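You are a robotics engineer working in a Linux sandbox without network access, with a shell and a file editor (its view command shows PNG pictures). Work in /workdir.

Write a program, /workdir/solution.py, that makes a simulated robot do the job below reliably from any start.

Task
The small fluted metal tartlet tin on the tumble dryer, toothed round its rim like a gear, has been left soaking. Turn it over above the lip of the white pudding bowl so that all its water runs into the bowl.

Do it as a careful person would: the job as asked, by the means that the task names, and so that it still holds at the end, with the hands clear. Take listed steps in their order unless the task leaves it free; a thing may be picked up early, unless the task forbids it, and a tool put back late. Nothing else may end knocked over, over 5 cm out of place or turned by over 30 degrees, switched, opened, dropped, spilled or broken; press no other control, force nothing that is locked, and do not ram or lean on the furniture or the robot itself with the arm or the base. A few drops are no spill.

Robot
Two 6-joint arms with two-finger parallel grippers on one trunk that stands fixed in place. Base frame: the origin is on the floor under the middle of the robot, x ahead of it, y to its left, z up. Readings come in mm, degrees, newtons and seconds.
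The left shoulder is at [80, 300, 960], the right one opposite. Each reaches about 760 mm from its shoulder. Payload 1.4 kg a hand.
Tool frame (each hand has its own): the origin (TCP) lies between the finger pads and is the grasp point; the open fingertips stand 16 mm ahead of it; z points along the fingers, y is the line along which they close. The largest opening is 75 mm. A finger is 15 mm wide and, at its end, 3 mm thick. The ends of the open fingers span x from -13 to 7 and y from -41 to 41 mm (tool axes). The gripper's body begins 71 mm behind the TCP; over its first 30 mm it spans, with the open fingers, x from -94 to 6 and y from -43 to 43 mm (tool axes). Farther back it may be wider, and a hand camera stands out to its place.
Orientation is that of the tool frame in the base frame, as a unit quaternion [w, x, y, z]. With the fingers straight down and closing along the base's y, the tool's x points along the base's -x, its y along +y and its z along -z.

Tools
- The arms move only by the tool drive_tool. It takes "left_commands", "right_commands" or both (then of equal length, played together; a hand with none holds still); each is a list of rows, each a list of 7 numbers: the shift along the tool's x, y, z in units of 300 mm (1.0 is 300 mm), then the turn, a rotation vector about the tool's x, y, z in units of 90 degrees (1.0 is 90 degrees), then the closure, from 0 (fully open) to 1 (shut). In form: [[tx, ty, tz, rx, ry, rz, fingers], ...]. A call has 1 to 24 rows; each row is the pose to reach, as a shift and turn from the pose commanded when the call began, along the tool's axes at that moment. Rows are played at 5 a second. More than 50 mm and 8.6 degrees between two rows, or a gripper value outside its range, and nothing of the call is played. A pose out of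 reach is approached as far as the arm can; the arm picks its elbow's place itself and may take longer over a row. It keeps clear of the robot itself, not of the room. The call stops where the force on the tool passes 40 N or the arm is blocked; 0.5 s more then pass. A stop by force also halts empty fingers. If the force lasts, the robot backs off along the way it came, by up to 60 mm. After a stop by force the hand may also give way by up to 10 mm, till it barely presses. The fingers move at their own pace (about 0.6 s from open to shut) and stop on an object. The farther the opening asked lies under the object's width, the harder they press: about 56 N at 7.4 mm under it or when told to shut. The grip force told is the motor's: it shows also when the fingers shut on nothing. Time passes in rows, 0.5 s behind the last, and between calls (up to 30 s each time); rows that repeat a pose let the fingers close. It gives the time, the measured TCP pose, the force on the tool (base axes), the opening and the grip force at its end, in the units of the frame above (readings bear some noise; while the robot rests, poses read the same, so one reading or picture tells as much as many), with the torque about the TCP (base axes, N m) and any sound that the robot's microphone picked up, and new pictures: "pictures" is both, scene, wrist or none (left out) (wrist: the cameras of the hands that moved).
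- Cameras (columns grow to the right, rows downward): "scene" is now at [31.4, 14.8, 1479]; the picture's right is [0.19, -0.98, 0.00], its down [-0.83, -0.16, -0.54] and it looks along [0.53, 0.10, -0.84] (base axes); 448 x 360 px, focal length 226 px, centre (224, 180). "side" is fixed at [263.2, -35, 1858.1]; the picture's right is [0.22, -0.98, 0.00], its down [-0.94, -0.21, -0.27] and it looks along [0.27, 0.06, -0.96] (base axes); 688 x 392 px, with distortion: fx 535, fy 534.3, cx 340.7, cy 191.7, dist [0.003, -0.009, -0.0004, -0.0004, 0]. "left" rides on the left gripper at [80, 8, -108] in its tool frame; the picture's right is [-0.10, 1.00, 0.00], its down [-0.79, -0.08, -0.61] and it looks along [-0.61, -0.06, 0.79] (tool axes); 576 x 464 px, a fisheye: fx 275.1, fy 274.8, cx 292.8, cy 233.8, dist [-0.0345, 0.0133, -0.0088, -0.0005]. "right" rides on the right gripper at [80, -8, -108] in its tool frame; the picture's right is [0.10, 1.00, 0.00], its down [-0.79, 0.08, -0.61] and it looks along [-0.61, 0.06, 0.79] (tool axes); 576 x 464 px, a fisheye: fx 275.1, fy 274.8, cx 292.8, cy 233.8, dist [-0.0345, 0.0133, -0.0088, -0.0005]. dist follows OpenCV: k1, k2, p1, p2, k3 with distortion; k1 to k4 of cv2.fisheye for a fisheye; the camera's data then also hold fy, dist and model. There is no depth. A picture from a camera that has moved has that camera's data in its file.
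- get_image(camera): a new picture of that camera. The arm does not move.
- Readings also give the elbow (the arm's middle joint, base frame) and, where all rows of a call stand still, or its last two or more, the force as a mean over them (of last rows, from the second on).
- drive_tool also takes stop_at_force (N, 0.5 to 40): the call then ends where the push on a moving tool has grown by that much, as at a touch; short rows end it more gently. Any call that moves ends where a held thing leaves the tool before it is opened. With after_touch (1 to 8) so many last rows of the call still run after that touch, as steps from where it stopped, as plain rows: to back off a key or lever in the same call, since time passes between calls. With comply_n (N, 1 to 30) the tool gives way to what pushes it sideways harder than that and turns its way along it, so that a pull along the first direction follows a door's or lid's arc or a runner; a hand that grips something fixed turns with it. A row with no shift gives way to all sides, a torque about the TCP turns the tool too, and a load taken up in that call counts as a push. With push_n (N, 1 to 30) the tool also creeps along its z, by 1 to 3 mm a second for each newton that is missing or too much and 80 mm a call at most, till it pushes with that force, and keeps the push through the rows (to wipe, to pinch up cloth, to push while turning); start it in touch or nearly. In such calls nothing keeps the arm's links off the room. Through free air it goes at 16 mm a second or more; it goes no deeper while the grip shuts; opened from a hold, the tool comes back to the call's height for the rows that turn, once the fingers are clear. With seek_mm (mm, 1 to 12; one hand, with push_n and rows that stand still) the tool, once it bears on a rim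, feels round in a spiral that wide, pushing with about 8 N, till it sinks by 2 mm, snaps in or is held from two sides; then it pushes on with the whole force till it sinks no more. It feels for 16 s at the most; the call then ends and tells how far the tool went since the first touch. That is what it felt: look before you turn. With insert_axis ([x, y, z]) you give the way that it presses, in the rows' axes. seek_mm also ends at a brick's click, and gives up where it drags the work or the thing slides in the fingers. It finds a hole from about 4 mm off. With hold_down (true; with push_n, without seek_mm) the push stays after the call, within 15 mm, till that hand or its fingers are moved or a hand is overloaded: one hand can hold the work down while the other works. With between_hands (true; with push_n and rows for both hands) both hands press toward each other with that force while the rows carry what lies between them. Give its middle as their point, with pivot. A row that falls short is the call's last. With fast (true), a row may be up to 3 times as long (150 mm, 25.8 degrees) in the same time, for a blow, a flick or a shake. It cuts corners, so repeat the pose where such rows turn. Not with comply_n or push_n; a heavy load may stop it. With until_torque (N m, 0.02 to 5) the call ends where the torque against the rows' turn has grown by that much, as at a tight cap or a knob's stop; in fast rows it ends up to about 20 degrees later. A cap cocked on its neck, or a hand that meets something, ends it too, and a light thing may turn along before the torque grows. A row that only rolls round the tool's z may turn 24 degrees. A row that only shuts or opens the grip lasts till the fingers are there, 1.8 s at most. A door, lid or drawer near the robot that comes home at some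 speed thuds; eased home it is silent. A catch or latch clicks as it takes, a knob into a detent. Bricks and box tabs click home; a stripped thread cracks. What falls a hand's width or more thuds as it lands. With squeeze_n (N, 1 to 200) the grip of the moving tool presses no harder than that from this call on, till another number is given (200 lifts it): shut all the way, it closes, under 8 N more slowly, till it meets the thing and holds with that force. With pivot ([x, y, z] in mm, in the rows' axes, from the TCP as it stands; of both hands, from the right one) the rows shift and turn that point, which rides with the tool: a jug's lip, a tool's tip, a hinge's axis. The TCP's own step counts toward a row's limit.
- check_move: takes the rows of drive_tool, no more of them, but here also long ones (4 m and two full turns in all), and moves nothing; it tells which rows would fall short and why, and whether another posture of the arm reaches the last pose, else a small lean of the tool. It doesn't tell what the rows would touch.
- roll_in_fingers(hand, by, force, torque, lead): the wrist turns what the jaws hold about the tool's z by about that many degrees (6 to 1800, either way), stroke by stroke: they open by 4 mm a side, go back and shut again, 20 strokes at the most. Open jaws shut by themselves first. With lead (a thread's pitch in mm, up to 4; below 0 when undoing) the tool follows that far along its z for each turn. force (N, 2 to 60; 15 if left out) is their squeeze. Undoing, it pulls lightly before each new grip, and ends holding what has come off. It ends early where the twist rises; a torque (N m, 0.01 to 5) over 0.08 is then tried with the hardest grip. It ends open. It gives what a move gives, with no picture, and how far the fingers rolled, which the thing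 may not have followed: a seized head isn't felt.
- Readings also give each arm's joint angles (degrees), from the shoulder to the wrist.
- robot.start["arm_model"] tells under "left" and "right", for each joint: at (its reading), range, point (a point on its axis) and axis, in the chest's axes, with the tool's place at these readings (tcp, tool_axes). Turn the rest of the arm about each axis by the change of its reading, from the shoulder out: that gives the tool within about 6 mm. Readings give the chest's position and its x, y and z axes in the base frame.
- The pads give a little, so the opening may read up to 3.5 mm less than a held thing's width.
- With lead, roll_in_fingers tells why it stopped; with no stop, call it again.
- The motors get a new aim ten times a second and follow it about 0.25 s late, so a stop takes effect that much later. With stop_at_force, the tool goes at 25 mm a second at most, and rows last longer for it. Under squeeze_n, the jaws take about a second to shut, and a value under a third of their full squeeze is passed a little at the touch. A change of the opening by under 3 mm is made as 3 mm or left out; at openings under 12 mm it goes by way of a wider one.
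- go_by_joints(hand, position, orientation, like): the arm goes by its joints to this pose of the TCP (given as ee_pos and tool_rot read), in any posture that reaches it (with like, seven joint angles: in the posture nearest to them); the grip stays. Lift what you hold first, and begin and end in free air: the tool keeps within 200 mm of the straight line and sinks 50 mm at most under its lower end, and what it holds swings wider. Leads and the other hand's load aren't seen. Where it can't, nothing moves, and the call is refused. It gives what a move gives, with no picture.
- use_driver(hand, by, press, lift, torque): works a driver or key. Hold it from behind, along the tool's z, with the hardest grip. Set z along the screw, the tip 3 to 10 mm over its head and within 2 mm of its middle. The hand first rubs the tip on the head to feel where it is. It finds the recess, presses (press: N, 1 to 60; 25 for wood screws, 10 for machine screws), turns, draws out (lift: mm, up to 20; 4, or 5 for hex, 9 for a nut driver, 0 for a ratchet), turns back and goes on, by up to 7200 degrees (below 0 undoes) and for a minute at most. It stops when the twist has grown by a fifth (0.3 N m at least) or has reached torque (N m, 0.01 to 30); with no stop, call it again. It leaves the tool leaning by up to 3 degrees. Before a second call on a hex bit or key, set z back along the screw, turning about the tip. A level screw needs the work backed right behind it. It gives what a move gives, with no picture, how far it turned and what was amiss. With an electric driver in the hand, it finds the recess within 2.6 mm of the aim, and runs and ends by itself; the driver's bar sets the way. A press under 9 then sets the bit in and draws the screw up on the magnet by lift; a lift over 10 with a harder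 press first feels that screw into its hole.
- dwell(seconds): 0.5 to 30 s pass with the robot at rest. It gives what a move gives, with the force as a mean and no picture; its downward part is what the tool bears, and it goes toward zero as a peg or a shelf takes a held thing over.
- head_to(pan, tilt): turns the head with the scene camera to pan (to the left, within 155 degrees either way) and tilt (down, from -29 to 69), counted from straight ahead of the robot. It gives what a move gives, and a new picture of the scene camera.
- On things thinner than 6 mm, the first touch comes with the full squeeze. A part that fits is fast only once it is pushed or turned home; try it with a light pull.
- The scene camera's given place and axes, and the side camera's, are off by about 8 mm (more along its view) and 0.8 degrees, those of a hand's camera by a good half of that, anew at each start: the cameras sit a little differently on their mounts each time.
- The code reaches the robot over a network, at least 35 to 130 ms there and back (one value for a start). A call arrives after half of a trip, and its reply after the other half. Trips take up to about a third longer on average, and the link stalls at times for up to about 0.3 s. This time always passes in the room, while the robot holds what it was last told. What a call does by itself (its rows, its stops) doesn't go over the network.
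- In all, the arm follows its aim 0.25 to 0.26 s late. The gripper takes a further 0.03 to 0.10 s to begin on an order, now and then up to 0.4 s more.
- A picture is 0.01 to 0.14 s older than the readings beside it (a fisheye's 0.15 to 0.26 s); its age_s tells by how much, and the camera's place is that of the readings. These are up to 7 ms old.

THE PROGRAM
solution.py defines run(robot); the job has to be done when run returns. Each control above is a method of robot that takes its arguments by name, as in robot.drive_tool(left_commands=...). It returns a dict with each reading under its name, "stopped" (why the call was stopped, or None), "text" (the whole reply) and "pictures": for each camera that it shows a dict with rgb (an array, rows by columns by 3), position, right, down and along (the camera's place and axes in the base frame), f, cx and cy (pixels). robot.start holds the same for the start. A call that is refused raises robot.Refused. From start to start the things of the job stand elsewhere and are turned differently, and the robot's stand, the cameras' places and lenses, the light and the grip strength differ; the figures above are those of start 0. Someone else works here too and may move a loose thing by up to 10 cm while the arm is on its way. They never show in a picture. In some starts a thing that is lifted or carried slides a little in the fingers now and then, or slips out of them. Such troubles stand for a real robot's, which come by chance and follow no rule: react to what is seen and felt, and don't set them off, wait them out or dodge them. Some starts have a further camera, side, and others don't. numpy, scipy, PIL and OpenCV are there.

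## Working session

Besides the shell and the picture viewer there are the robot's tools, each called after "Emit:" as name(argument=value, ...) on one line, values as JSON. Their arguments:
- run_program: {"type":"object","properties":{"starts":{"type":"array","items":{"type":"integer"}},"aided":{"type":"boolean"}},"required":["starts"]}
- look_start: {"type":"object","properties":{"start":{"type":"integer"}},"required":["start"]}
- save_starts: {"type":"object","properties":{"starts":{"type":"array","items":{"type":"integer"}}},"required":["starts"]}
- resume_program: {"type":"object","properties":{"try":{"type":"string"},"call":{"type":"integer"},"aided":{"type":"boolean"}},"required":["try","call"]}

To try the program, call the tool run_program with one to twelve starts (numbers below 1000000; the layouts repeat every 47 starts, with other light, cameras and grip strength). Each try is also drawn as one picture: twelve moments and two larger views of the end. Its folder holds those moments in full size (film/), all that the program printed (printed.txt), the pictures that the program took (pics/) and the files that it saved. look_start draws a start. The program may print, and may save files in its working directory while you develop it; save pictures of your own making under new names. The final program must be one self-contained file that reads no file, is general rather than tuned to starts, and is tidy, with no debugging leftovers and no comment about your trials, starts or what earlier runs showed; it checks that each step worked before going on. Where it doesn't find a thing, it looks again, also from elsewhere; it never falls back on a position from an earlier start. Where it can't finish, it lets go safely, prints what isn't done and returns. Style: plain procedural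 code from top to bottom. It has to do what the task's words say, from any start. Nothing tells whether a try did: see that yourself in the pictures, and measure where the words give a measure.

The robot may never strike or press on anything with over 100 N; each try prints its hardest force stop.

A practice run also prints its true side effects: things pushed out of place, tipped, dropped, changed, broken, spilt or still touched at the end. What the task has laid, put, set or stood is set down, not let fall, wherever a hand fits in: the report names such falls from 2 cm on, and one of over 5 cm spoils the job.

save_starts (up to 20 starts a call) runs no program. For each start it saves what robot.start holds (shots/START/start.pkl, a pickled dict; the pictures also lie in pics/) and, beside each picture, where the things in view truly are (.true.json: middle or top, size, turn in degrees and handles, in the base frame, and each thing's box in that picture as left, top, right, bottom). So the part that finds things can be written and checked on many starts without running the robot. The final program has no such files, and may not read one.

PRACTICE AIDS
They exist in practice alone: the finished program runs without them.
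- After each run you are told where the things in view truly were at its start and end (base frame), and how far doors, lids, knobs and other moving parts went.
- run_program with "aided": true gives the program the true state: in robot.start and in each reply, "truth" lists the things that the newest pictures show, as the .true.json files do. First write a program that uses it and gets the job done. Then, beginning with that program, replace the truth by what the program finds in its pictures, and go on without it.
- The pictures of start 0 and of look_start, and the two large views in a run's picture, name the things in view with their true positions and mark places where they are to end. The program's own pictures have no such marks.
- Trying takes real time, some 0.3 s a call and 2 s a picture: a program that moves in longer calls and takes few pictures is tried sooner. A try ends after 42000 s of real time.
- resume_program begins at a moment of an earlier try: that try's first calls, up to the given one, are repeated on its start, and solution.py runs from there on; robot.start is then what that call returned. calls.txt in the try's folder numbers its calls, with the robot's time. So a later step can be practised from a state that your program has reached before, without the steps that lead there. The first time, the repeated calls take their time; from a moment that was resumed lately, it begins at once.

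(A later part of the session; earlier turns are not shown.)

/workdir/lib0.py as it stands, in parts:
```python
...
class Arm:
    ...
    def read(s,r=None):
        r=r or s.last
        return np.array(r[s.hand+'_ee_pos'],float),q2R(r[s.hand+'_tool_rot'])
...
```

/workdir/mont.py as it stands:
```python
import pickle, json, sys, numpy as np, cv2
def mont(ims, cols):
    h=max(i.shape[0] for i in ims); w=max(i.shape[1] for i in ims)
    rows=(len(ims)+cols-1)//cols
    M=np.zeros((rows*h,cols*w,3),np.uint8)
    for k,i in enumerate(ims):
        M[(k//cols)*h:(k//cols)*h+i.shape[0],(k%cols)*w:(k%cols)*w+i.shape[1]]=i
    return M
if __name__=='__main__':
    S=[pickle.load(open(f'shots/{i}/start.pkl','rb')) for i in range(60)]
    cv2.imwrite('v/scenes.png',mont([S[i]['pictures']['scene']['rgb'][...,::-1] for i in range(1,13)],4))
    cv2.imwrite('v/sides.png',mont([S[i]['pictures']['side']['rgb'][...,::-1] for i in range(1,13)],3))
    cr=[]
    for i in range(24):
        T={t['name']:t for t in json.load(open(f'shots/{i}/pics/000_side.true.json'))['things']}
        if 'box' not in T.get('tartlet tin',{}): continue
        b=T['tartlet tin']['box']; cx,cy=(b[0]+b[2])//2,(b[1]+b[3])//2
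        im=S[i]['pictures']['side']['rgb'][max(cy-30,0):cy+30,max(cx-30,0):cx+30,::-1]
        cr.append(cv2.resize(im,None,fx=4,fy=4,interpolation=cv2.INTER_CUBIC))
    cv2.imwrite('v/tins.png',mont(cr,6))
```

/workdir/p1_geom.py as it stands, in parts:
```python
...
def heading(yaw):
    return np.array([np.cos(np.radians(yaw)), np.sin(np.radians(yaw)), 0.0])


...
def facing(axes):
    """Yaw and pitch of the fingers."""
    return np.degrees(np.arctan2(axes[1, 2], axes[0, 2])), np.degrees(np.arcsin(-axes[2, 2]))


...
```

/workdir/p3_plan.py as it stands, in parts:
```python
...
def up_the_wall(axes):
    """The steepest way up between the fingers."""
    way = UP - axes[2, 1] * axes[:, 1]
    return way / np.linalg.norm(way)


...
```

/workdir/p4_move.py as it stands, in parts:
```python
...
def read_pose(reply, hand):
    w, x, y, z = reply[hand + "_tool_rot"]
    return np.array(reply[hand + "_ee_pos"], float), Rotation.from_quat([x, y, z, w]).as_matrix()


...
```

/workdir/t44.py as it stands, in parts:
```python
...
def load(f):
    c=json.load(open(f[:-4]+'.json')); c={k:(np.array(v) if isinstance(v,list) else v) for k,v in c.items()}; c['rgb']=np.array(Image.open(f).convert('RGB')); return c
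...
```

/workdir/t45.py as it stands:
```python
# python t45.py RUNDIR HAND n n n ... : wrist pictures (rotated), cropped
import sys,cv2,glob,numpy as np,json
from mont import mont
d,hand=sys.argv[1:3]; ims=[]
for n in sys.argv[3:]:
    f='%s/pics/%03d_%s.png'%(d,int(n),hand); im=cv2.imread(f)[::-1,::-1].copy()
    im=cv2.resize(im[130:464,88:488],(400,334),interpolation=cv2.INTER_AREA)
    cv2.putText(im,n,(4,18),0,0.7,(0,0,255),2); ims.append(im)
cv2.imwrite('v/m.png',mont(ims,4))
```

View /workdir/v/m.png

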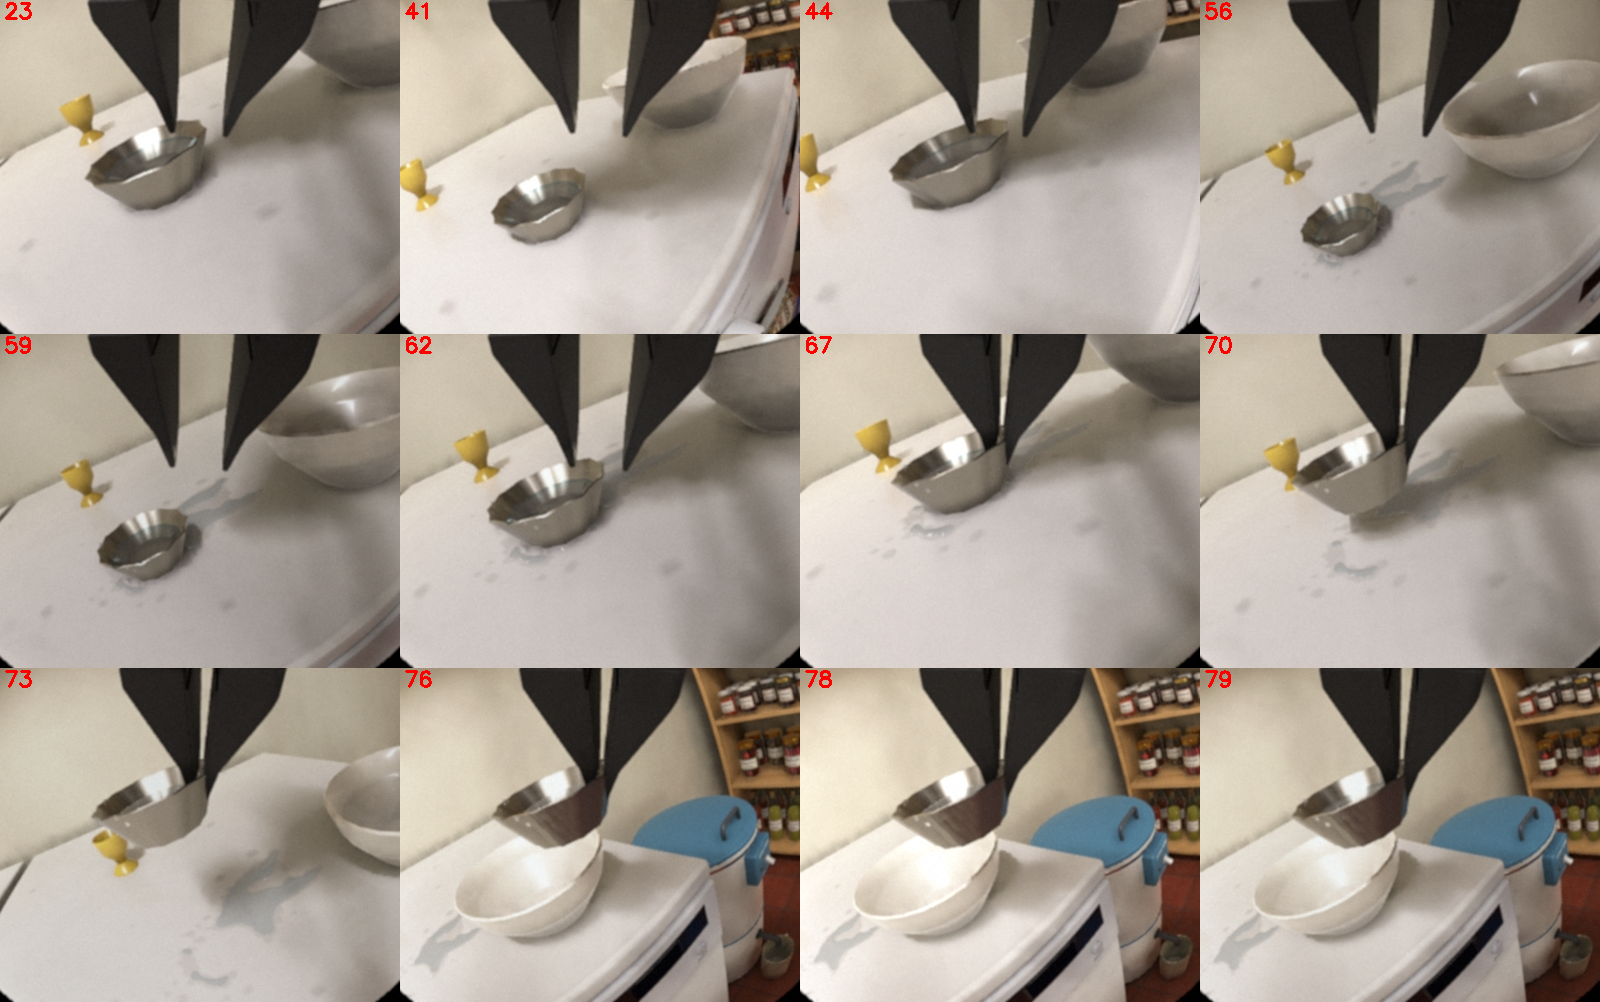

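```bash
cd /workdir && cat dev.py; cat xp.sh; cat e9.py | head -60; cp solution.py old3/solution_037.py
```

```text
# ---- development wrapper
import pickle as _pk, sys as _sys, time as _time, traceback as _tb
np.set_printoptions(precision=1, suppress=True, linewidth=200)
_LOG = []; _NOW = [0.0]; _TXT = open("notes.txt", "w")
def note(*a):
    print("%.0f" % _NOW[0], *[np.round(x, 2) if isinstance(x, (float, np.floating)) else x for x in a], file=_TXT, flush=True)
class _Spy:
    def __init__(s, r): s.r = r; s.start = r.start; s.Refused = r.Refused; _LOG.append(("start", [], {}, r.start))
    def __getattr__(s, n):
        f = getattr(s.r, n)
        def g(**k):
            st = [fr.name for fr in _tb.extract_stack()[:-1] if fr.name in _NAMES]
            out = f(**k); _NOW[0] = out.get("time", _NOW[0]); _LOG.append((n, st, k, out))
            for l in out["text"].split("\n"):
                if any(w in l.lower() for w in ("sound", "short", "heard", "microph")): note("TEXT", l[:200])
            if out.get("stopped"): note("STOPPED", st, out["stopped"])
            return out
        return g
_NAMES = [k for k, v in list(globals().items()) if callable(v) and getattr(v, "__module__", "") == __name__ and k not in ("run", "note")]
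_locate, _run, _survey, _align = locate, run, survey, align
def locate(camera, shape, centre, axes, span, hidden):
    out = _locate(camera, shape, centre, axes, span, hidden)
    st = [fr.name for fr in _tb.extract_stack()[:-1] if fr.name in _NAMES]
    _LOG.append(("locate", st, dict(camera=camera, lip=shape is BOWL_LOOK, centre=centre, axes=axes, span=span, hidden=hidden > 0), out))
    note("see", st[-2] if len(st) > 1 else "", "lip" if shape is BOWL_LOOK else "tin", "d", out[0] - centre, "turn", turn_between(axes, out[1]), out[2])
    return out
def survey(camera):
    w = _survey(camera)
    note("survey", w and (w["tin"][:2], w["bowl"][:2], w["corner"][:2], len(w["clutter"]), round(w["clearness"], 2), round(float(w["shade"]), 2)))
    return w
def run(robot):
    try:
        spy = _Spy(robot); _run(spy)
        if "side" in robot.start["pictures"]: spy.get_image(camera="side")
    finally:
        note("end"); _pk.dump(_LOG, open("log.pkl", "wb"))
_drive = drive
def drive(arm, poses, **o):
    if _PICS and "pour" in [fr.name for fr in _tb.extract_stack()]: o["pictures"] = "wrist"
    return _drive(arm, poses, **o)
_PICS = False
#!/bin/bash
# xp.sh "SLANT, STEP, PAST, CLEAR" : pour experiment (resume 022_start167)
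cd /workdir; (cat p1_geom.py p2_see.py p2b_scene.py p2c_wrist.py p3_plan.py p4_move.py p5_job.py e9.py; echo "SLANT, STEP, PAST, CLEAR = $1"; echo "$2") > solution.py
import pickle as _pk
def note(*a): pass
def thing(r,name): return [x for x in r['truth'] if x['name']==name][0]
def run(robot):
    r=robot.drive_tool(right_commands=[[0,0,0,0,0,0,1.0]],pictures='both'); position,axes=read_pose(r,'right')
    arm={"robot":robot,"hand":'right',"shoulder":np.array([60.,-300,960]),"reply":r,"command":(position,axes),"closure":1.0,"hold":(planned_hold(45,1)[0]*0.92,axes.T),"offset":np.zeros(3),"lean":np.eye(3)}
    arm['offset']=np.array(thing(r,'tartlet tin')['centre'])+11.5*UP-position-axes@arm['hold'][0]
    world={'bowl':np.r_[thing(r,'pudding bowl')['centre'][:2],LIP_LEVEL],'corner':np.array([450,250,TOP]),'clutter':[]}
    poses=plan_pour(world,arm); trim(arm,*poses[0],3)
    pour(arm,world,poses)
    p,a=measured(arm); glide(arm,np.array([330.,-420,1050]),hand_axes(-30,45,30),30)
    _pk.dump(robot.get_image(camera='side')['pictures']['side'],open('side.pkl','wb'))
_drive=drive
def drive(arm,poses,**o):
    if STEP>5: o['fast']=True
    return _drive(arm,poses,**o)
```

```bash
cd /workdir && cat > e10.py <<'E'
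def note(*a): pass
def thing(r,name): return [x for x in r.get('truth',[]) if x['name']==name]
def show(tag,r,h='right'):
    p,a=read_pose(r,h); t=thing(r,'tartlet tin')
    print(tag,'t%.1f'%r['time'],p.round(1),np.round(facing(a),1),'gap',r[h+'_finger_gap'],r[h+'_grasp_force'],'F',r[h+'_force'],[{k:v for k,v in x.items() if k not in('name','box','size')} for x in t])
def run(robot):
    print(list(robot.start.keys())[:8])
    r=robot.drive_tool(right_commands=[[0,0,0,0,0,0,1-24/75]],pictures='wrist'); show('down',r)
    r=robot.drive_tool(right_commands=[[0,0,0,0,0,0,1.0]]*8,squeeze_n=56,pictures='wrist'); show('shut',r)
    r=robot.drive_tool(right_commands=[[0,0,0,0,0,0,1-24/75]]*4,squeeze_n=56,pictures='wrist'); show('open',r)
    p,a=read_pose(r,'right'); d=(70*up_the_wall(a)-10*heading(facing(a)[0]))@a
    r=robot.drive_tool(right_commands=[[*(d*s/300),0,0,0,1-24/75] for s in (1-np.cos(np.linspace(0,np.pi,9)[1:]))/2],pictures='wrist'); show('up',r)
E
cat p1_geom.py p2_see.py p2b_scene.py p2c_wrist.py p3_plan.py p4_move.py p5_job.py e10.py > solution.py
```

```text
(no output)
```

Emit:
resume_program(try="037_start225", call=39, aided=true)

```text
start 225: the program ran to its end; ended at 60 s after 4 calls; force stops 0; side effects: spilled 4 ml or g; something was spilt; picture: runs/038_start225/film.png
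truly, at the start (base frame, mm): tartlet tin middle [461.0, -85.0, 863.0], turned 69.0 degrees; pudding bowl middle [447.0, -259.0, 880.0], turned -74.0 degrees; washing machine start button middle [364.0, 295.0, 760.0], slid to -0.0 (shut 0.0, open 2.0); tumble dryer start button middle [344.0, -335.0, 760.0], slid to -0.0 (shut 0.0, open 2.0); tumble dryer power button middle [344.0, -230.0, 760.0], slid to -0.0 (shut 0.0, open 2.0); washing machine power button middle [364.0, 400.0, 760.0], slid to -0.0 (shut 0.0, open 2.0); tumble dryer water tank middle [418.0, 108.0, 768.0], slid to 0.0 (shut 0.0, open 200.0); sock middle [619.0, 398.0, 855.0], its own corners (two of the hem, then the upper outer ends) [[476.0, 527.0, 859.0], [553.0, 336.0, 852.0], [800.0, 313.0, 853.0], [799.0, 393.0, 855.0]], the middle of its top edge [571.0, 418.0, 852.0], 100% lying open; tumble dryer program dial middle [336.0, -75.0, 776.0], turned to -0.0 degrees (shut 0.0, open 315.0); washing machine program dial middle [356.0, 555.0, 776.0], turned to -0.0 degrees (shut 0.0, open 315.0); egg cup middle [670.0, -19.0, 877.0], turned -180.0 degrees; sock middle [619.0, 668.0, 855.0], its own corners (two of the hem, then the upper outer ends) [[476.0, 797.0, 859.0], [553.0, 606.0, 852.0], [800.0, 583.0, 853.0], [799.0, 663.0, 855.0]], the middle of its top edge [571.0, 688.0, 852.0], 100% lying open
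truly, at the end (base frame, mm): tartlet tin middle [470.0, -88.0, 863.0], turned 55.0 degrees; pudding bowl middle [447.0, -259.0, 880.0], turned -74.0 degrees; tumble dryer program dial middle [336.0, -75.0, 776.0], turned to -0.0 degrees (shut 0.0, open 315.0); tumble dryer power button middle [344.0, -230.0, 760.0], slid to -0.0 (shut 0.0, open 2.0); tumble dryer start button middle [344.0, -335.0, 760.0], slid to -0.0 (shut 0.0, open 2.0); egg cup middle [670.0, -19.0, 877.0], turned -180.0 degrees; tumble dryer water tank middle [418.0, 108.0, 768.0], slid to 0.0 (shut 0.0, open 200.0); washing machine power button middle [364.0, 400.0, 760.0], slid to -0.0 (shut 0.0, open 2.0); sock middle [619.0, 398.0, 855.0], its own corners (two of the hem, then the upper outer ends) [[476.0, 527.0, 859.0], [553.0, 336.0, 852.0], [800.0, 313.0, 853.0], [799.0, 393.0, 855.0]], the middle of its top edge [571.0, 418.0, 852.0], 100% lying open; washing machine start button middle [364.0, 295.0, 760.0], slid to -0.0 (shut 0.0, open 2.0); washing machine program dial middle [356.0, 555.0, 776.0], turned to -0.0 degrees (shut 0.0, open 315.0); sock middle [619.0, 668.0, 855.0], its own corners (two of the hem, then the upper outer ends) [[476.0, 797.0, 859.0], [553.0, 606.0, 852.0], [800.0, 583.0, 853.0], [799.0, 663.0, 855.0]], the middle of its top edge [571.0, 688.0, 852.0], 100% lying open; washing machine soap drawer middle [447.0, 736.0, 770.0], slid to 0.0 (shut 0.0, open 200.0)
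truly, parts that move: washing machine start button slides from 0 (shut) to 2 (open) mm: -0 at the start, -0 to -0 on the way, -0 at the end; tumble dryer start button slides from 0 (shut) to 2 (open) mm: -0 at the start, -0 to -0 on the way, -0 at the end; tumble dryer power button slides from 0 (shut) to 2 (open) mm: -0 at the start, -0 to -0 on the way, -0 at the end; washing machine power button slides from 0 (shut) to 2 (open) mm: -0 at the start, -0 to -0 on the way, -0 at the end; tumble dryer water tank slides from 0 (shut) to 200 (open) mm: 0 at the start, 0 to 0 on the way, 0 at the end; tumble dryer program dial turns from 0 (shut) to 315 (open) degrees: -0 at the start, -0 to -0 on the way, -0 at the end; washing machine program dial turns from 0 (shut) to 315 (open) degrees: -0 at the start, -0 to -0 on the way, -0 at the end; washing machine soap drawer slides from 0 (shut) to 200 (open) mm: 0 at the start, 0 to 0 on the way, 0 at the end
['stopped', 'text', 'time', 'left_ee_pos', 'left_tool_rot', 'left_force', 'left_moment', 'left_finger_gap']
down t53.5 [ 443.1 -100.9  875.1] [-20.5  45.2] gap 23.8 0.1 F [-2.5, -1.9, 1.0] [{'centre': [465.0, -88.0, 863.0], 'yaw': 59.0, 'tilt': 0, 'foot_top_z': [850.0, 875.0]}]
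shut t55.9 [446.2 -98.6 877.4] [-19.7  44.7] gap 5.9 55.2 F [-1.8, -3.2, 0.0] [{'centre': [470.0, -88.0, 864.0], 'yaw': 55.0, 'tilt': 3, 'foot_top_z': [849.0, 879.0]}]
open t57.5 [446.  -98.7 876.8] [-19.8  44.7] gap 23.8 0.1 F [-2.3, -1.6, 2.2] [{'centre': [470.0, -88.0, 863.0], 'yaw': 55.0, 'tilt': 0, 'foot_top_z': [850.0, 875.0]}]
up t59.6 [ 414.3 -118.   930.1] [-21.4  45.9] gap 23.8 0.1 F [1.1, -1.6, -3.3] [{'centre': [470.0, -88.0, 863.0], 'yaw': 55.0, 'tilt': 0, 'foot_top_z': [850.0, 875.0]}]
```

```bash
cd /workdir && cp old3/solution_037.py solution.py; ls runs/038_start225/pics; python t45.py runs/038_start225 right $(ls runs/038_start225/pics/*_right.png | sed 's/.*pics\///;s/_.*//' | tail -4 | sed 's/^0*//')
```

```text
049_right.json
049_right.png
050_right.json
050_right.png
051_right.json
051_right.png
052_right.json
052_right.png
```

View /workdir/v/m.png

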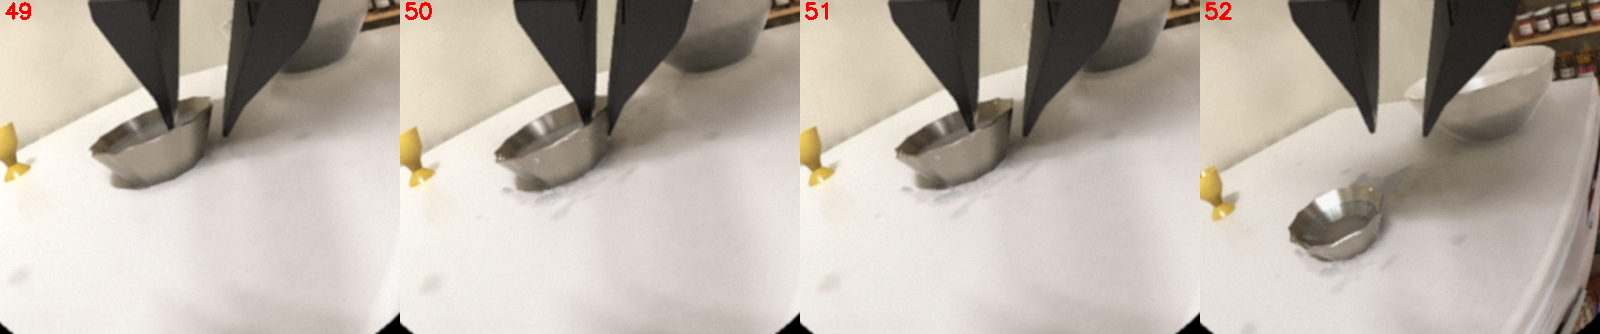

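```bash
cd /workdir; python - <<'E'
s=open('e10.py').read()
s=s[:s.index('def run(')]+'''def run(robot):
    r=robot.drive_tool(right_commands=[[0,0,0,0,0,0,1-24/75]],pictures='wrist'); show('down',r)
    for k in range(3):
        r=robot.drive_tool(right_commands=[[0,0,0,0,0,0,1.0]],squeeze_n=3,pictures='wrist'); show('soft',r)
    r=robot.drive_tool(right_commands=[[0,0,0,0,0,0,1.0]]*3,squeeze_n=7,pictures='wrist'); show('7',r)
    r=robot.drive_tool(right_commands=[[0,0,0,0,0,0,1.0]]*3,squeeze_n=20,pictures='wrist'); show('20',r)
    r=robot.drive_tool(right_commands=[[0,0,0,0,0,0,1.0]]*3,squeeze_n=56,pictures='wrist'); show('shut',r)
    r=robot.drive_tool(right_commands=[[0,0,0,0,0,0,1-24/75]]*4,squeeze_n=56,pictures='wrist'); show('open',r)
'''
open('e10.py','w').write(s)
E
cat p1_geom.py p2_see.py p2b_scene.py p2c_wrist.py p3_plan.py p4_move.py p5_job.py e10.py > solution.py
```

```text
(no output)
```

Emit:
resume_program(try="037_start225", call=39, aided=true)

```text
start 225: the program ran to its end; ended at 62 s after 8 calls; force stops 0; side effects: none; picture: runs/039_start225/film.png
truly, at the start (base frame, mm): tartlet tin middle [461.0, -85.0, 863.0], turned 69.0 degrees; pudding bowl middle [447.0, -259.0, 880.0], turned -74.0 degrees; washing machine start button middle [364.0, 295.0, 760.0], slid to -0.0 (shut 0.0, open 2.0); tumble dryer start button middle [344.0, -335.0, 760.0], slid to -0.0 (shut 0.0, open 2.0); tumble dryer power button middle [344.0, -230.0, 760.0], slid to -0.0 (shut 0.0, open 2.0); washing machine power button middle [364.0, 400.0, 760.0], slid to -0.0 (shut 0.0, open 2.0); tumble dryer water tank middle [418.0, 108.0, 768.0], slid to 0.0 (shut 0.0, open 200.0); sock middle [619.0, 398.0, 855.0], its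 own corners (two of the hem, then the upper outer ends) [[476.0, 527.0, 859.0], [553.0, 336.0, 852.0], [800.0, 313.0, 853.0], [799.0, 393.0, 855.0]], the middle of its top edge [571.0, 418.0, 852.0], 100% lying open; tumble dryer program dial middle [336.0, -75.0, 776.0], turned to -0.0 degrees (shut 0.0, open 315.0); washing machine program dial middle [356.0, 555.0, 776.0], turned to -0.0 degrees (shut 0.0, open 315.0); egg cup middle [670.0, -19.0, 877.0], turned -180.0 degrees; sock middle [619.0, 668.0, 855.0], its own corners (two of the hem, then the upper outer ends) [[476.0, 797.0, 859.0], [553.0, 606.0, 852.0], [800.0, 583.0, 853.0], [799.0, 663.0, 855.0]], the middle of its top edge [571.0, 688.0, 852.0], 100% lying open
truly, at the end (base frame, mm): tartlet tin middle [472.0, -89.0, 863.0], turned 56.0 degrees; pudding bowl middle [447.0, -259.0, 880.0], turned -74.0 degrees; tumble dryer program dial middle [336.0, -75.0, 776.0], turned to -0.0 degrees (shut 0.0, open 315.0); egg cup middle [670.0, -19.0, 877.0], turned -180.0 degrees; tumble dryer water tank middle [418.0, 108.0, 768.0], slid to 0.0 (shut 0.0, open 200.0); washing machine power button middle [364.0, 400.0, 760.0], slid to -0.0 (shut 0.0, open 2.0); sock middle [619.0, 398.0, 855.0], its own corners (two of the hem, then the upper outer ends) [[476.0, 527.0, 859.0], [553.0, 336.0, 852.0], [800.0, 313.0, 853.0], [799.0, 393.0, 855.0]], the middle of its top edge [571.0, 418.0, 852.0], 100% lying open; washing machine program dial middle [356.0, 555.0, 776.0], turned to -0.0 degrees (shut 0.0, open 315.0); sock middle [619.0, 668.0, 855.0], its own corners (two of the hem, then the upper outer ends) [[476.0, 797.0, 859.0], [553.0, 606.0, 852.0], [800.0, 583.0, 853.0], [799.0, 663.0, 855.0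]], the middle of its top edge [571.0, 688.0, 852.0], 100% lying open; washing machine soap drawer middle [447.0, 736.0, 770.0], slid to 0.0 (shut 0.0, open 200.0); tumble dryer door middle [343.0, -82.0, 442.0], turned to 0.0 degrees (shut 0.0, open 130.0)
truly, parts that move: washing machine start button slides from 0 (shut) to 2 (open) mm: -0 at the start, -0 to -0 on the way, -0 at the end; tumble dryer start button slides from 0 (shut) to 2 (open) mm: -0 at the start, -0 to -0 on the way, -0 at the end; tumble dryer power button slides from 0 (shut) to 2 (open) mm: -0 at the start, -0 to -0 on the way, -0 at the end; washing machine power button slides from 0 (shut) to 2 (open) mm: -0 at the start, -0 to -0 on the way, -0 at the end; tumble dryer water tank slides from 0 (shut) to 200 (open) mm: 0 at the start, 0 to 0 on the way, 0 at the end; tumble dryer program dial turns from 0 (shut) to 315 (open) degrees: -0 at the start, -0 to -0 on the way, -0 at the end; washing machine program dial turns from 0 (shut) to 315 (open) degrees: -0 at the start, -0 to -0 on the way, -0 at the end; tumble dryer door turns from 0 (shut) to 130 (open) degrees: 0 at the start, 0 to 0 on the way, 0 at the end
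down t53.5 [ 443.1 -100.9  875.1] [-20.5  45.2] gap 23.8 0.1 F [-2.5, -1.9, 1.0] [{'centre': [465.0, -88.0, 863.0], 'yaw': 59.0, 'tilt': 0, 'foot_top_z': [850.0, 875.0]}]
soft t55.3 [446.5 -98.6 877.1] [-19.9  44.6] gap 6.7 5.1 F [-0.5, -2.1, 0.3] [{'centre': [471.0, -89.0, 864.0], 'yaw': 55.0, 'tilt': 4, 'foot_top_z': [848.0, 879.0]}]
soft t56.0 [446.5 -98.6 877. ] [-19.9  44.6] gap 6.7 4.7 F [-1.4, -0.7, 0.2] [{'centre': [471.0, -89.0, 864.0], 'yaw': 55.0, 'tilt': 4, 'foot_top_z': [848.0, 880.0]}]
soft t56.8 [446.5 -98.6 877. ] [-19.9  44.6] gap 6.7 5.1 F [-1.4, -0.4, 0.2] [{'centre': [471.0, -89.0, 864.0], 'yaw': 55.0, 'tilt': 4, 'foot_top_z': [848.0, 880.0]}]
7 t58.0 [446.5 -98.6 877. ] [-19.9  44.6] gap 6.7 5.2 F [-1.2, -0.2, 0.7] [{'centre': [471.0, -89.0, 864.0], 'yaw': 55.0, 'tilt': 4, 'foot_top_z': [848.0, 880.0]}]
20 t59.2 [447.  -99.  877.5] [-19.8  44.4] gap 5.9 22.7 F [-0.6, 0.4, 0.6] [{'centre': [472.0, -88.0, 864.0], 'yaw': 56.0, 'tilt': 4, 'foot_top_z': [848.0, 880.0]}]
shut t60.4 [447.3 -98.6 877.7] [-19.8  44.4] gap 5.3 55.1 F [0.0, 0.2, 0.3] [{'centre': [472.0, -88.0, 864.0], 'yaw': 57.0, 'tilt': 5, 'foot_top_z': [848.0, 881.0]}]
open t62.0 [447.3 -98.6 877.7] [-19.8  44.4] gap 24.1 0.0 F [-1.3, 0.8, -0.3] [{'centre': [472.0, -89.0, 863.0], 'yaw': 56.0, 'tilt': 0, 'foot_top_z': [850.0, 875.0]}]
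```

```bash
cd /workdir && cp old3/solution_037.py solution.py; python t45.py runs/039_start225 right $(ls runs/039_start225/pics/*_right.png | sed 's/.*pics\///;s/_.*//' | tail -8 | sed 's/^0*//')
```

```text
(no output)
```

View /workdir/v/m.png

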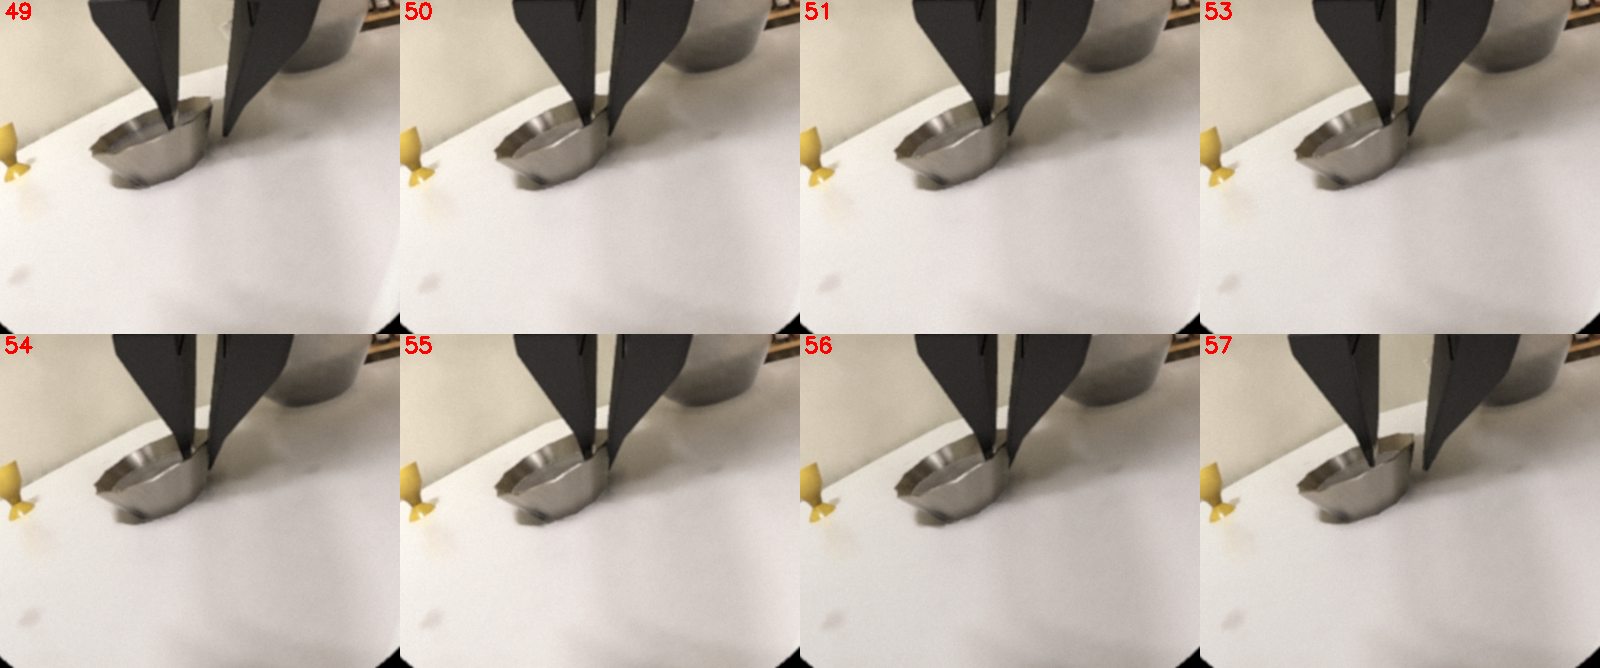

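```bash
cd /workdir; ls runs/037_start232/pics | grep png | head -70 | tr '\n' ' '; sed -n 1,100p runs/037_start232/calls.txt | grep -v drive | tr '\n' ';'
```

```text
000_left.png 000_right.png 000_scene.png 000_side.png 003_left.png 007_right.png 008_scene.png 010_right.png 011_scene.png 015_right.png 018_right.png 020_right.png 033_right.png 036_right.png 040_right.png 045_right.png 048_right.png 051_right.png 055_right.png 058_right.png 059_right.png 060_right.png 063_right.png 064_right.png 065_right.png 066_right.png 070_right.png 071_right.png 072_scene.png 073_right.png 074_right.png 078_right.png 080_right.png 097_scene.png 100_right.png 101_scene.png 105_right.png 112_right.png 116_right.png 133_right.png 135_right.png 138_right.png 143_right.png 147_right.png 149_right.png 153_right.png 155_right.png 156_right.png 157_right.png 159_right.png 160_right.png 161_right.png 162_right.png 166_right.png 167_right.png 168_scene.png 169_right.png 170_right.png 173_right.png 180_right.png 201_scene.png 203_right.png 204_scene.png 209_right.png 212_right.png 214_right.png 225_right.png 230_right.png 232_right.png 235_right.png 3 4.7 s get_image;6 9.5 s get_image;7 10.8 s head_to;9 15.4 s get_image;10 16.1 s get_image;14 21.2 s get_image;16 23.5 s get_image;18 26.0 s get_image;28 41.9 s get_image;31 45.2 s get_image;34 48.4 s get_image;38 53.6 s get_image;41 58.1 s get_image;43 61.0 s get_image;46 68.1 s get_image;49 70.4 s get_image;50 71.9 s get_image;51 72.5 s get_image;53 74.5 s get_image;54 75.0 s get_image;55 76.1 s get_image;56 76.7 s get_image;59 79.5 s get_image;60 80.1 s get_image;61 81.4 s get_image;62 81.6 s get_image;63 82.2 s get_image;66 89.7 s get_image;68 92.3 s get_image;82 112.3 s head_to;85 117.9 s get_image;86 118.7 s get_image;90 123.8 s get_image;96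 129.3 s get_image;99 132.9 s get_image;
```

View /workdir/runs/037_start232/film.png

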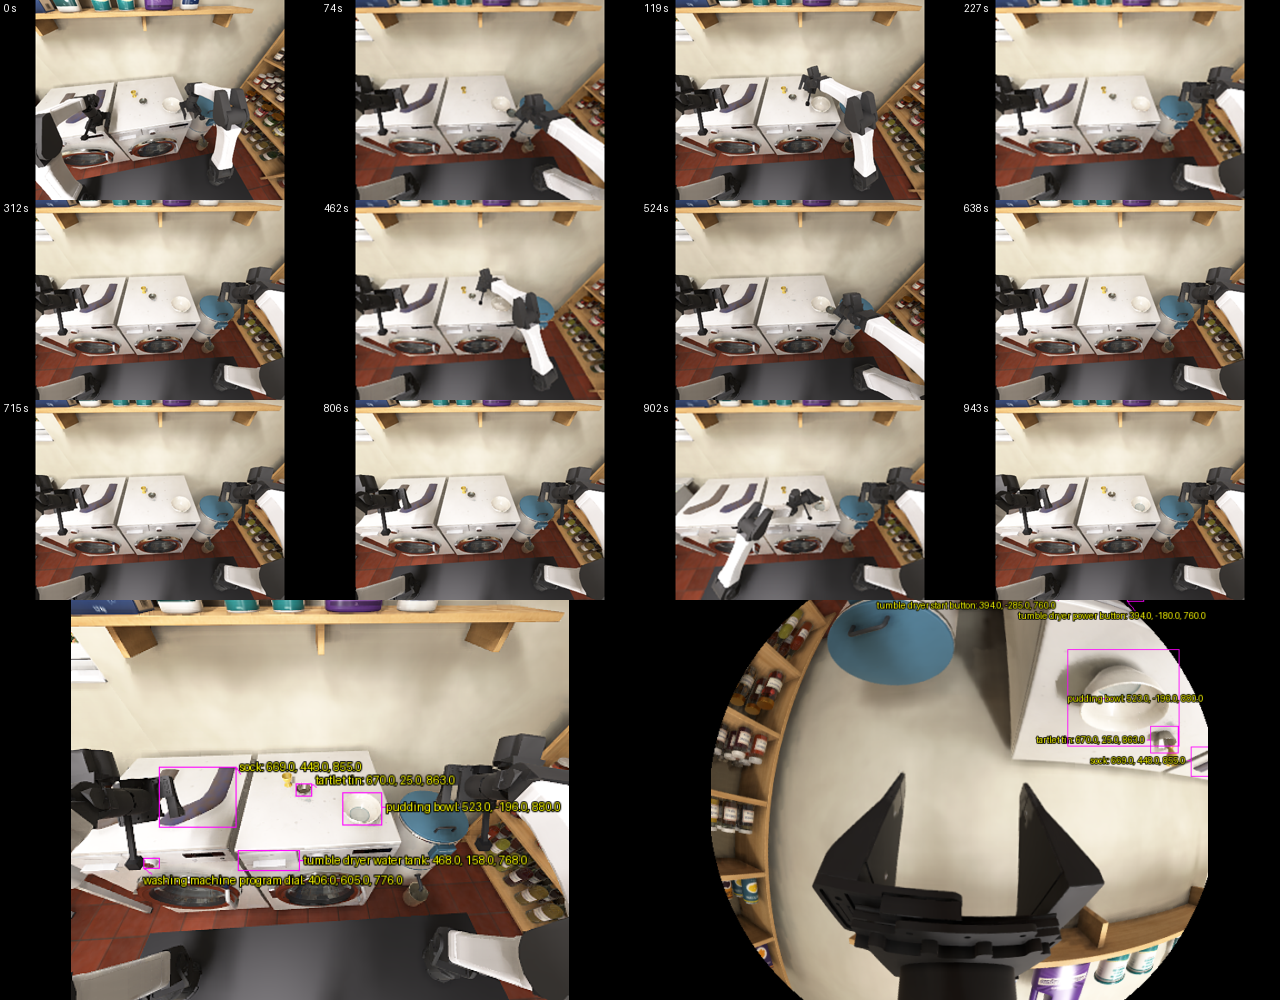

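```bash
cd /workdir && python t45.py runs/037_start232 right 60 66 71 157 162 167 55 153
```

```text
(no output)
```

View /workdir/v/m.png

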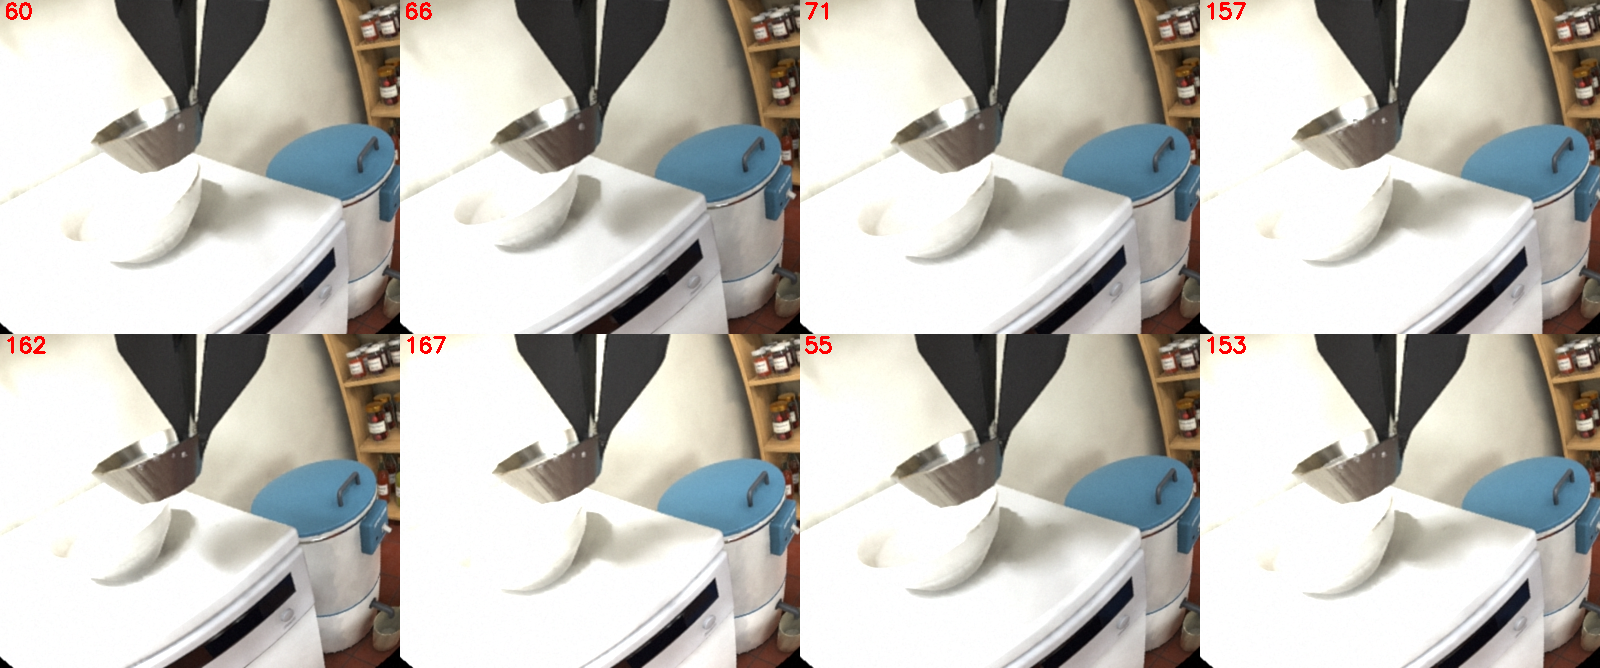

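```bash
cd /workdir; for d in runs/03[3-5]*; do echo -n "${d: -3} "; grep "lip d" $d/notes.txt | sed 's/.*lip d//;s/turn.*\]//' | tr -s ' ' | tr '\n' '|'; echo; done; sed -n 1,400p runs/034_start193/notes.txt | cut -c1-140 | head -40; grep head_to runs/037_start232/calls.txt | tr '\n' ';'; ls runs/037_start232/pics | grep png | awk -F_ '$1>640' | tr '\n' ' '
```

```text
167 
193  [-6.9 -5.9 -8. ] 0.76| [10.2 6.3 -2.8] 0.77|
197  [ 2. -4. -2.1] 0.87| [-4.4 2.1 3. ] 0.83|
203  [-2.9 6.6 -3.1] 0.91| [ 2.9 -3.8 0.6] 0.83|
213  [ 0.3 -7.8 -4.1] 0.87| [-1.3 2.6 -0.1] 0.86|
222  [10.3 -4.9 1.1] 0.86| [-1.1 -1.3 -0.1] 0.9|
223  [-8.3 4. 3.1] 0.83| [-3.7 -1.2 3.6] 0.85|
228  [-13.3 -8.8 1.4] 0.81| [1.4 0. 0.4] 0.79|
230  [ 2.1 1.5 -2.5] 0.85| [-1.8 -3.1 0.4] 0.89|
188  [ 1.5 -6.6 0.2] 0.88| [-0.2 4.8 1. ] 0.88|
189  [ 1.6 -5.2 -8.3] 0.82| [-7.5 -3.5 3.3] 0.82|
190  [ 0.5 2.9 -1.4] 0.84| [-2.1 2.1 1.3] 0.8|
191  [-9.9 -4.4 -0.4] 0.79| [ 2.1 0.6 -3.5] 0.89|
192  [-5.7 -3.3 -4.8] 0.86| [-1.3 3.5 -0.3] 0.85|
194  [-7.8 6.1 -1.4] 0.87| [-1.5 1.9 -0.3] 0.87|
195  [2.9 2.1 2.6] 0.96| [-6.3 -3.7 0.8] 0.9|
196  [ 0.1 -11.2 -2.2] 0.91| [-1.6 -1. -1.2] 0.89|
198  [-3. -1. -4.5] 0.85| [ 1.7 -2.5 3.7] 0.78|
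199  [ -3.7 -13.5 0.9] 0.85| [-4.8 -0.7 -1.8] 0.83|
200  [ 9.1 -5.1 3. ] 0.84| [ 1.4 2.3 -5.9] 0.89|
201  [ 17.3 -12.4 1.3] 0.85| [3.1 4.6 2.6] 0.91|
10 survey (array([540.,  64.]), array([748., -72.]), array([428., 316.]), 178, np.float64(0.84), 0.08)
10 plan 117.0 right (np.float64(-2.8257451664088933), 27, 1) None
15 see confirm_tin tin d [ 22.5 -12.5 -11.1] turn [-0.2  3.3 -0. ] 0.84
21 survey (array([544.,  60.]), array([748., -72.]), array([428., 316.]), 179, np.float64(0.84), 0.08)
21 plan 196.53 left (np.float64(-36.37533074625267), 45, 1) [483.   66.  874.3]
26 see confirm_tin tin d [16.6 -7.8 13.1] turn [ 2.1 -2.2  0. ] 0.8
33 survey (array([544.,  60.]), array([748., -72.]), array([428., 316.]), 178, np.float64(0.84), 0.07)
33 plan 196.53 left (np.float64(-36.803012887683266), 45, 1) [483.   66.  874.3]
38 see confirm_tin tin d [ 1.5  0.6 -0.1] turn [-0.2  0.6 -0. ] 0.82
38 plan 196.53 left (np.float64(-36.583324350143414), 45, 1) [483.   66.  874.3]
45 see approach tin d [ 1.2  2.5 -2.1] turn [ 0.  -0.8 -0. ] 0.8
49 see approach tin d [-0.5 -0.2  0.2] turn [-0.2 -0.7 -0. ] 0.7
52 miss [ 0.4 -0.3  0.1]
54 grip 1.7 12.92 (np.float64(-66.35245577113618), 45, 1)
54 see check_hold tin d [-10.4   4.4   3.3] turn [1.4 2.5 0. ] 0.78
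54 hold [23.1  6.2] tilt 0.0 1.7
58 place [-61.   6.   0.]
58 see check_hold tin d [10.8 -9.  -4. ] turn [ 0.2 -0.6  0. ] 0.65
58 hold [26.5  2.2] tilt 0.2 2.0
58 see check_hold tin d [-0.7  0.6  0.2] turn [ 0.2 -0.3  0. ] 0.69
58 hold [26.   2.4] tilt 0.2 2.0
62 see check_hold tin d [ 2.1 -1.7 -0.5] turn [-0.   0.1  0. ] 0.88
62 hold [27.6  1.9] tilt 0.08 1.7
62 see check_hold tin d [ 0.9 -0.7 -0.3] turn [ 0.  -0.2  0. ] 0.89
62 hold [28.3  1.6] tilt 0.08 1.7
75 down [27.  25.9 23.6 21.  17.2 14.9 12.   9.   6.7  3.1  0.1 -1.  -1.  -1.1]
86 survey (array([484.,  64.]), array([748., -72.]), array([428., 316.]), 178, np.float64(0.84), 0.08)
86 plan 125.0 right (np.float64(27.849701270671453), 20, 1) None
91 see confirm_tin tin d [-6.9  9.1  0.4] turn [ 0.7  2.3 -0. ] 0.78
91 plan 135.0 right (np.float64(23.629950735682463), 20, -1) None
101 see approach tin d [-0.9  1.2 -1.5] turn [0.7 0.  0. ] 0.88
105 see approach tin d [ 0.1  0.5 -0.5] turn [ 0.9 -1.5  0. ] 1.0
109 miss [1.3 0.6 0. ]
111 grip 6.3 130.61 (np.float64(-1.2172562641305475), 20, -1)
124 see approach tin d [7.6 3.1 7.1] turn [-1.  -1.4  0. ] 0.89
128 see approach tin d [-1.6  0.  -2.7] turn [-1.3 -1.   0. ] 0.96
131 miss [-0.3  1.4  0.3]
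133 grip 1.7 113.27 (np.float64(28.714480338710125), 20, -1)
133 see check_hold tin d [-0.3  1.5 -0.4] turn [ 0.4 -0.6  0. ] 1.0
133 hold [28.  -1.1] tilt 0.0 1.7
7 10.8 s head_to;82 112.3 s head_to;175 228.5 s head_to;243 312.4 s head_to;303 390.1 s head_to;367 469.9 s head_to;432 549.4 s head_to;506 637.6 s head_to;566 715.0 s head_to;572 725.8 s head_to;633 806.2 s head_to;729 942.9 s head_to;646_right.png 648_right.png 649_right.png 650_scene.png 651_right.png 652_right.png 655_right.png 658_right.png 673_scene.png 676_left.png 677_scene.png 682_left.png 685_left.png 687_left.png 697_left.png 699_left.png 705_left.png 713_left.png 717_left.png 719_left.png 722_left.png 723_left.png 724_left.png 725_left.png 726_left.png 728_left.png 730_left.png 731_left.png 745_scene.png 746_left.png 747_left.png 749_left.png 751_left.png 771_scene.png grep: runs/033_start167/notes.txt: No such file or directory
```

```bash
cd /workdir && ls runs/037_start232/pics | grep png | awk -F_ '$1>500 && $1<660' | sed 's/.png//' | tr '\n' ' '; python - <<'E'
import json,glob,numpy as np
for f in sorted(glob.glob('runs/037_start232/pics/*_right.json')):
    n=int(f.split('/')[-1][:3])
    if 540<n<660: c=json.load(open(f)); print(n,c['position'],end=' | ')
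E
```

```text
501_right 503_right 504_right 505_right 506_right 509_right 510_right 511_scene 512_right 513_right 516_right 520_right 544_scene 546_right 547_scene 551_right 553_right 558_right 564_right 567_right 570_right 574_right 576_right 577_right 578_scene 579_right 580_right 583_right 587_right 605_scene 607_left 608_scene 611_scene 613_right 614_scene 618_right 624_right 628_right 635_right 638_right 640_right 646_right 648_right 649_right 650_scene 651_right 652_right 655_right 658_right 546 [466.6, -72.4, 998.8] | 551 [485.4, -56.0, 971.3] | 553 [497.8, -38.8, 941.6] | 558 [517.2, -15.8, 904.6] | 564 [518.6, -9.5, 893.1] | 567 [519.3, -9.0, 923.9] | 570 [519.2, -6.9, 980.5] | 574 [283.0, -187.5, 981.5] | 576 [284.1, -191.7, 981.4] | 577 [284.1, -191.7, 981.4] | 579 [284.1, -191.7, 981.4] | 580 [284.1, -191.7, 981.4] | 583 [518.8, -8.3, 959.8] | 587 [516.8, -8.5, 915.9] | 613 [469.4, -75.0, 1000.6] | 618 [496.4, -56.2, 957.1] | 624 [507.2, -40.3, 926.9] | 628 [526.3, -17.4, 892.8] | 635 [525.8, -9.0, 878.6] | 638 [523.6, -10.6, 906.4] | 640 [528.8, -14.8, 971.1] | 646 [286.3, -185.3, 981.7] | 648 [281.8, -190.1, 979.8] | 649 [281.7, -190.1, 979.7] | 651 [281.7, -190.1, 979.7] | 652 [281.7, -190.1, 979.7] | 655 [524.0, -3.6, 958.0] | 658 [523.9, -3.0, 914.5] | 
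```

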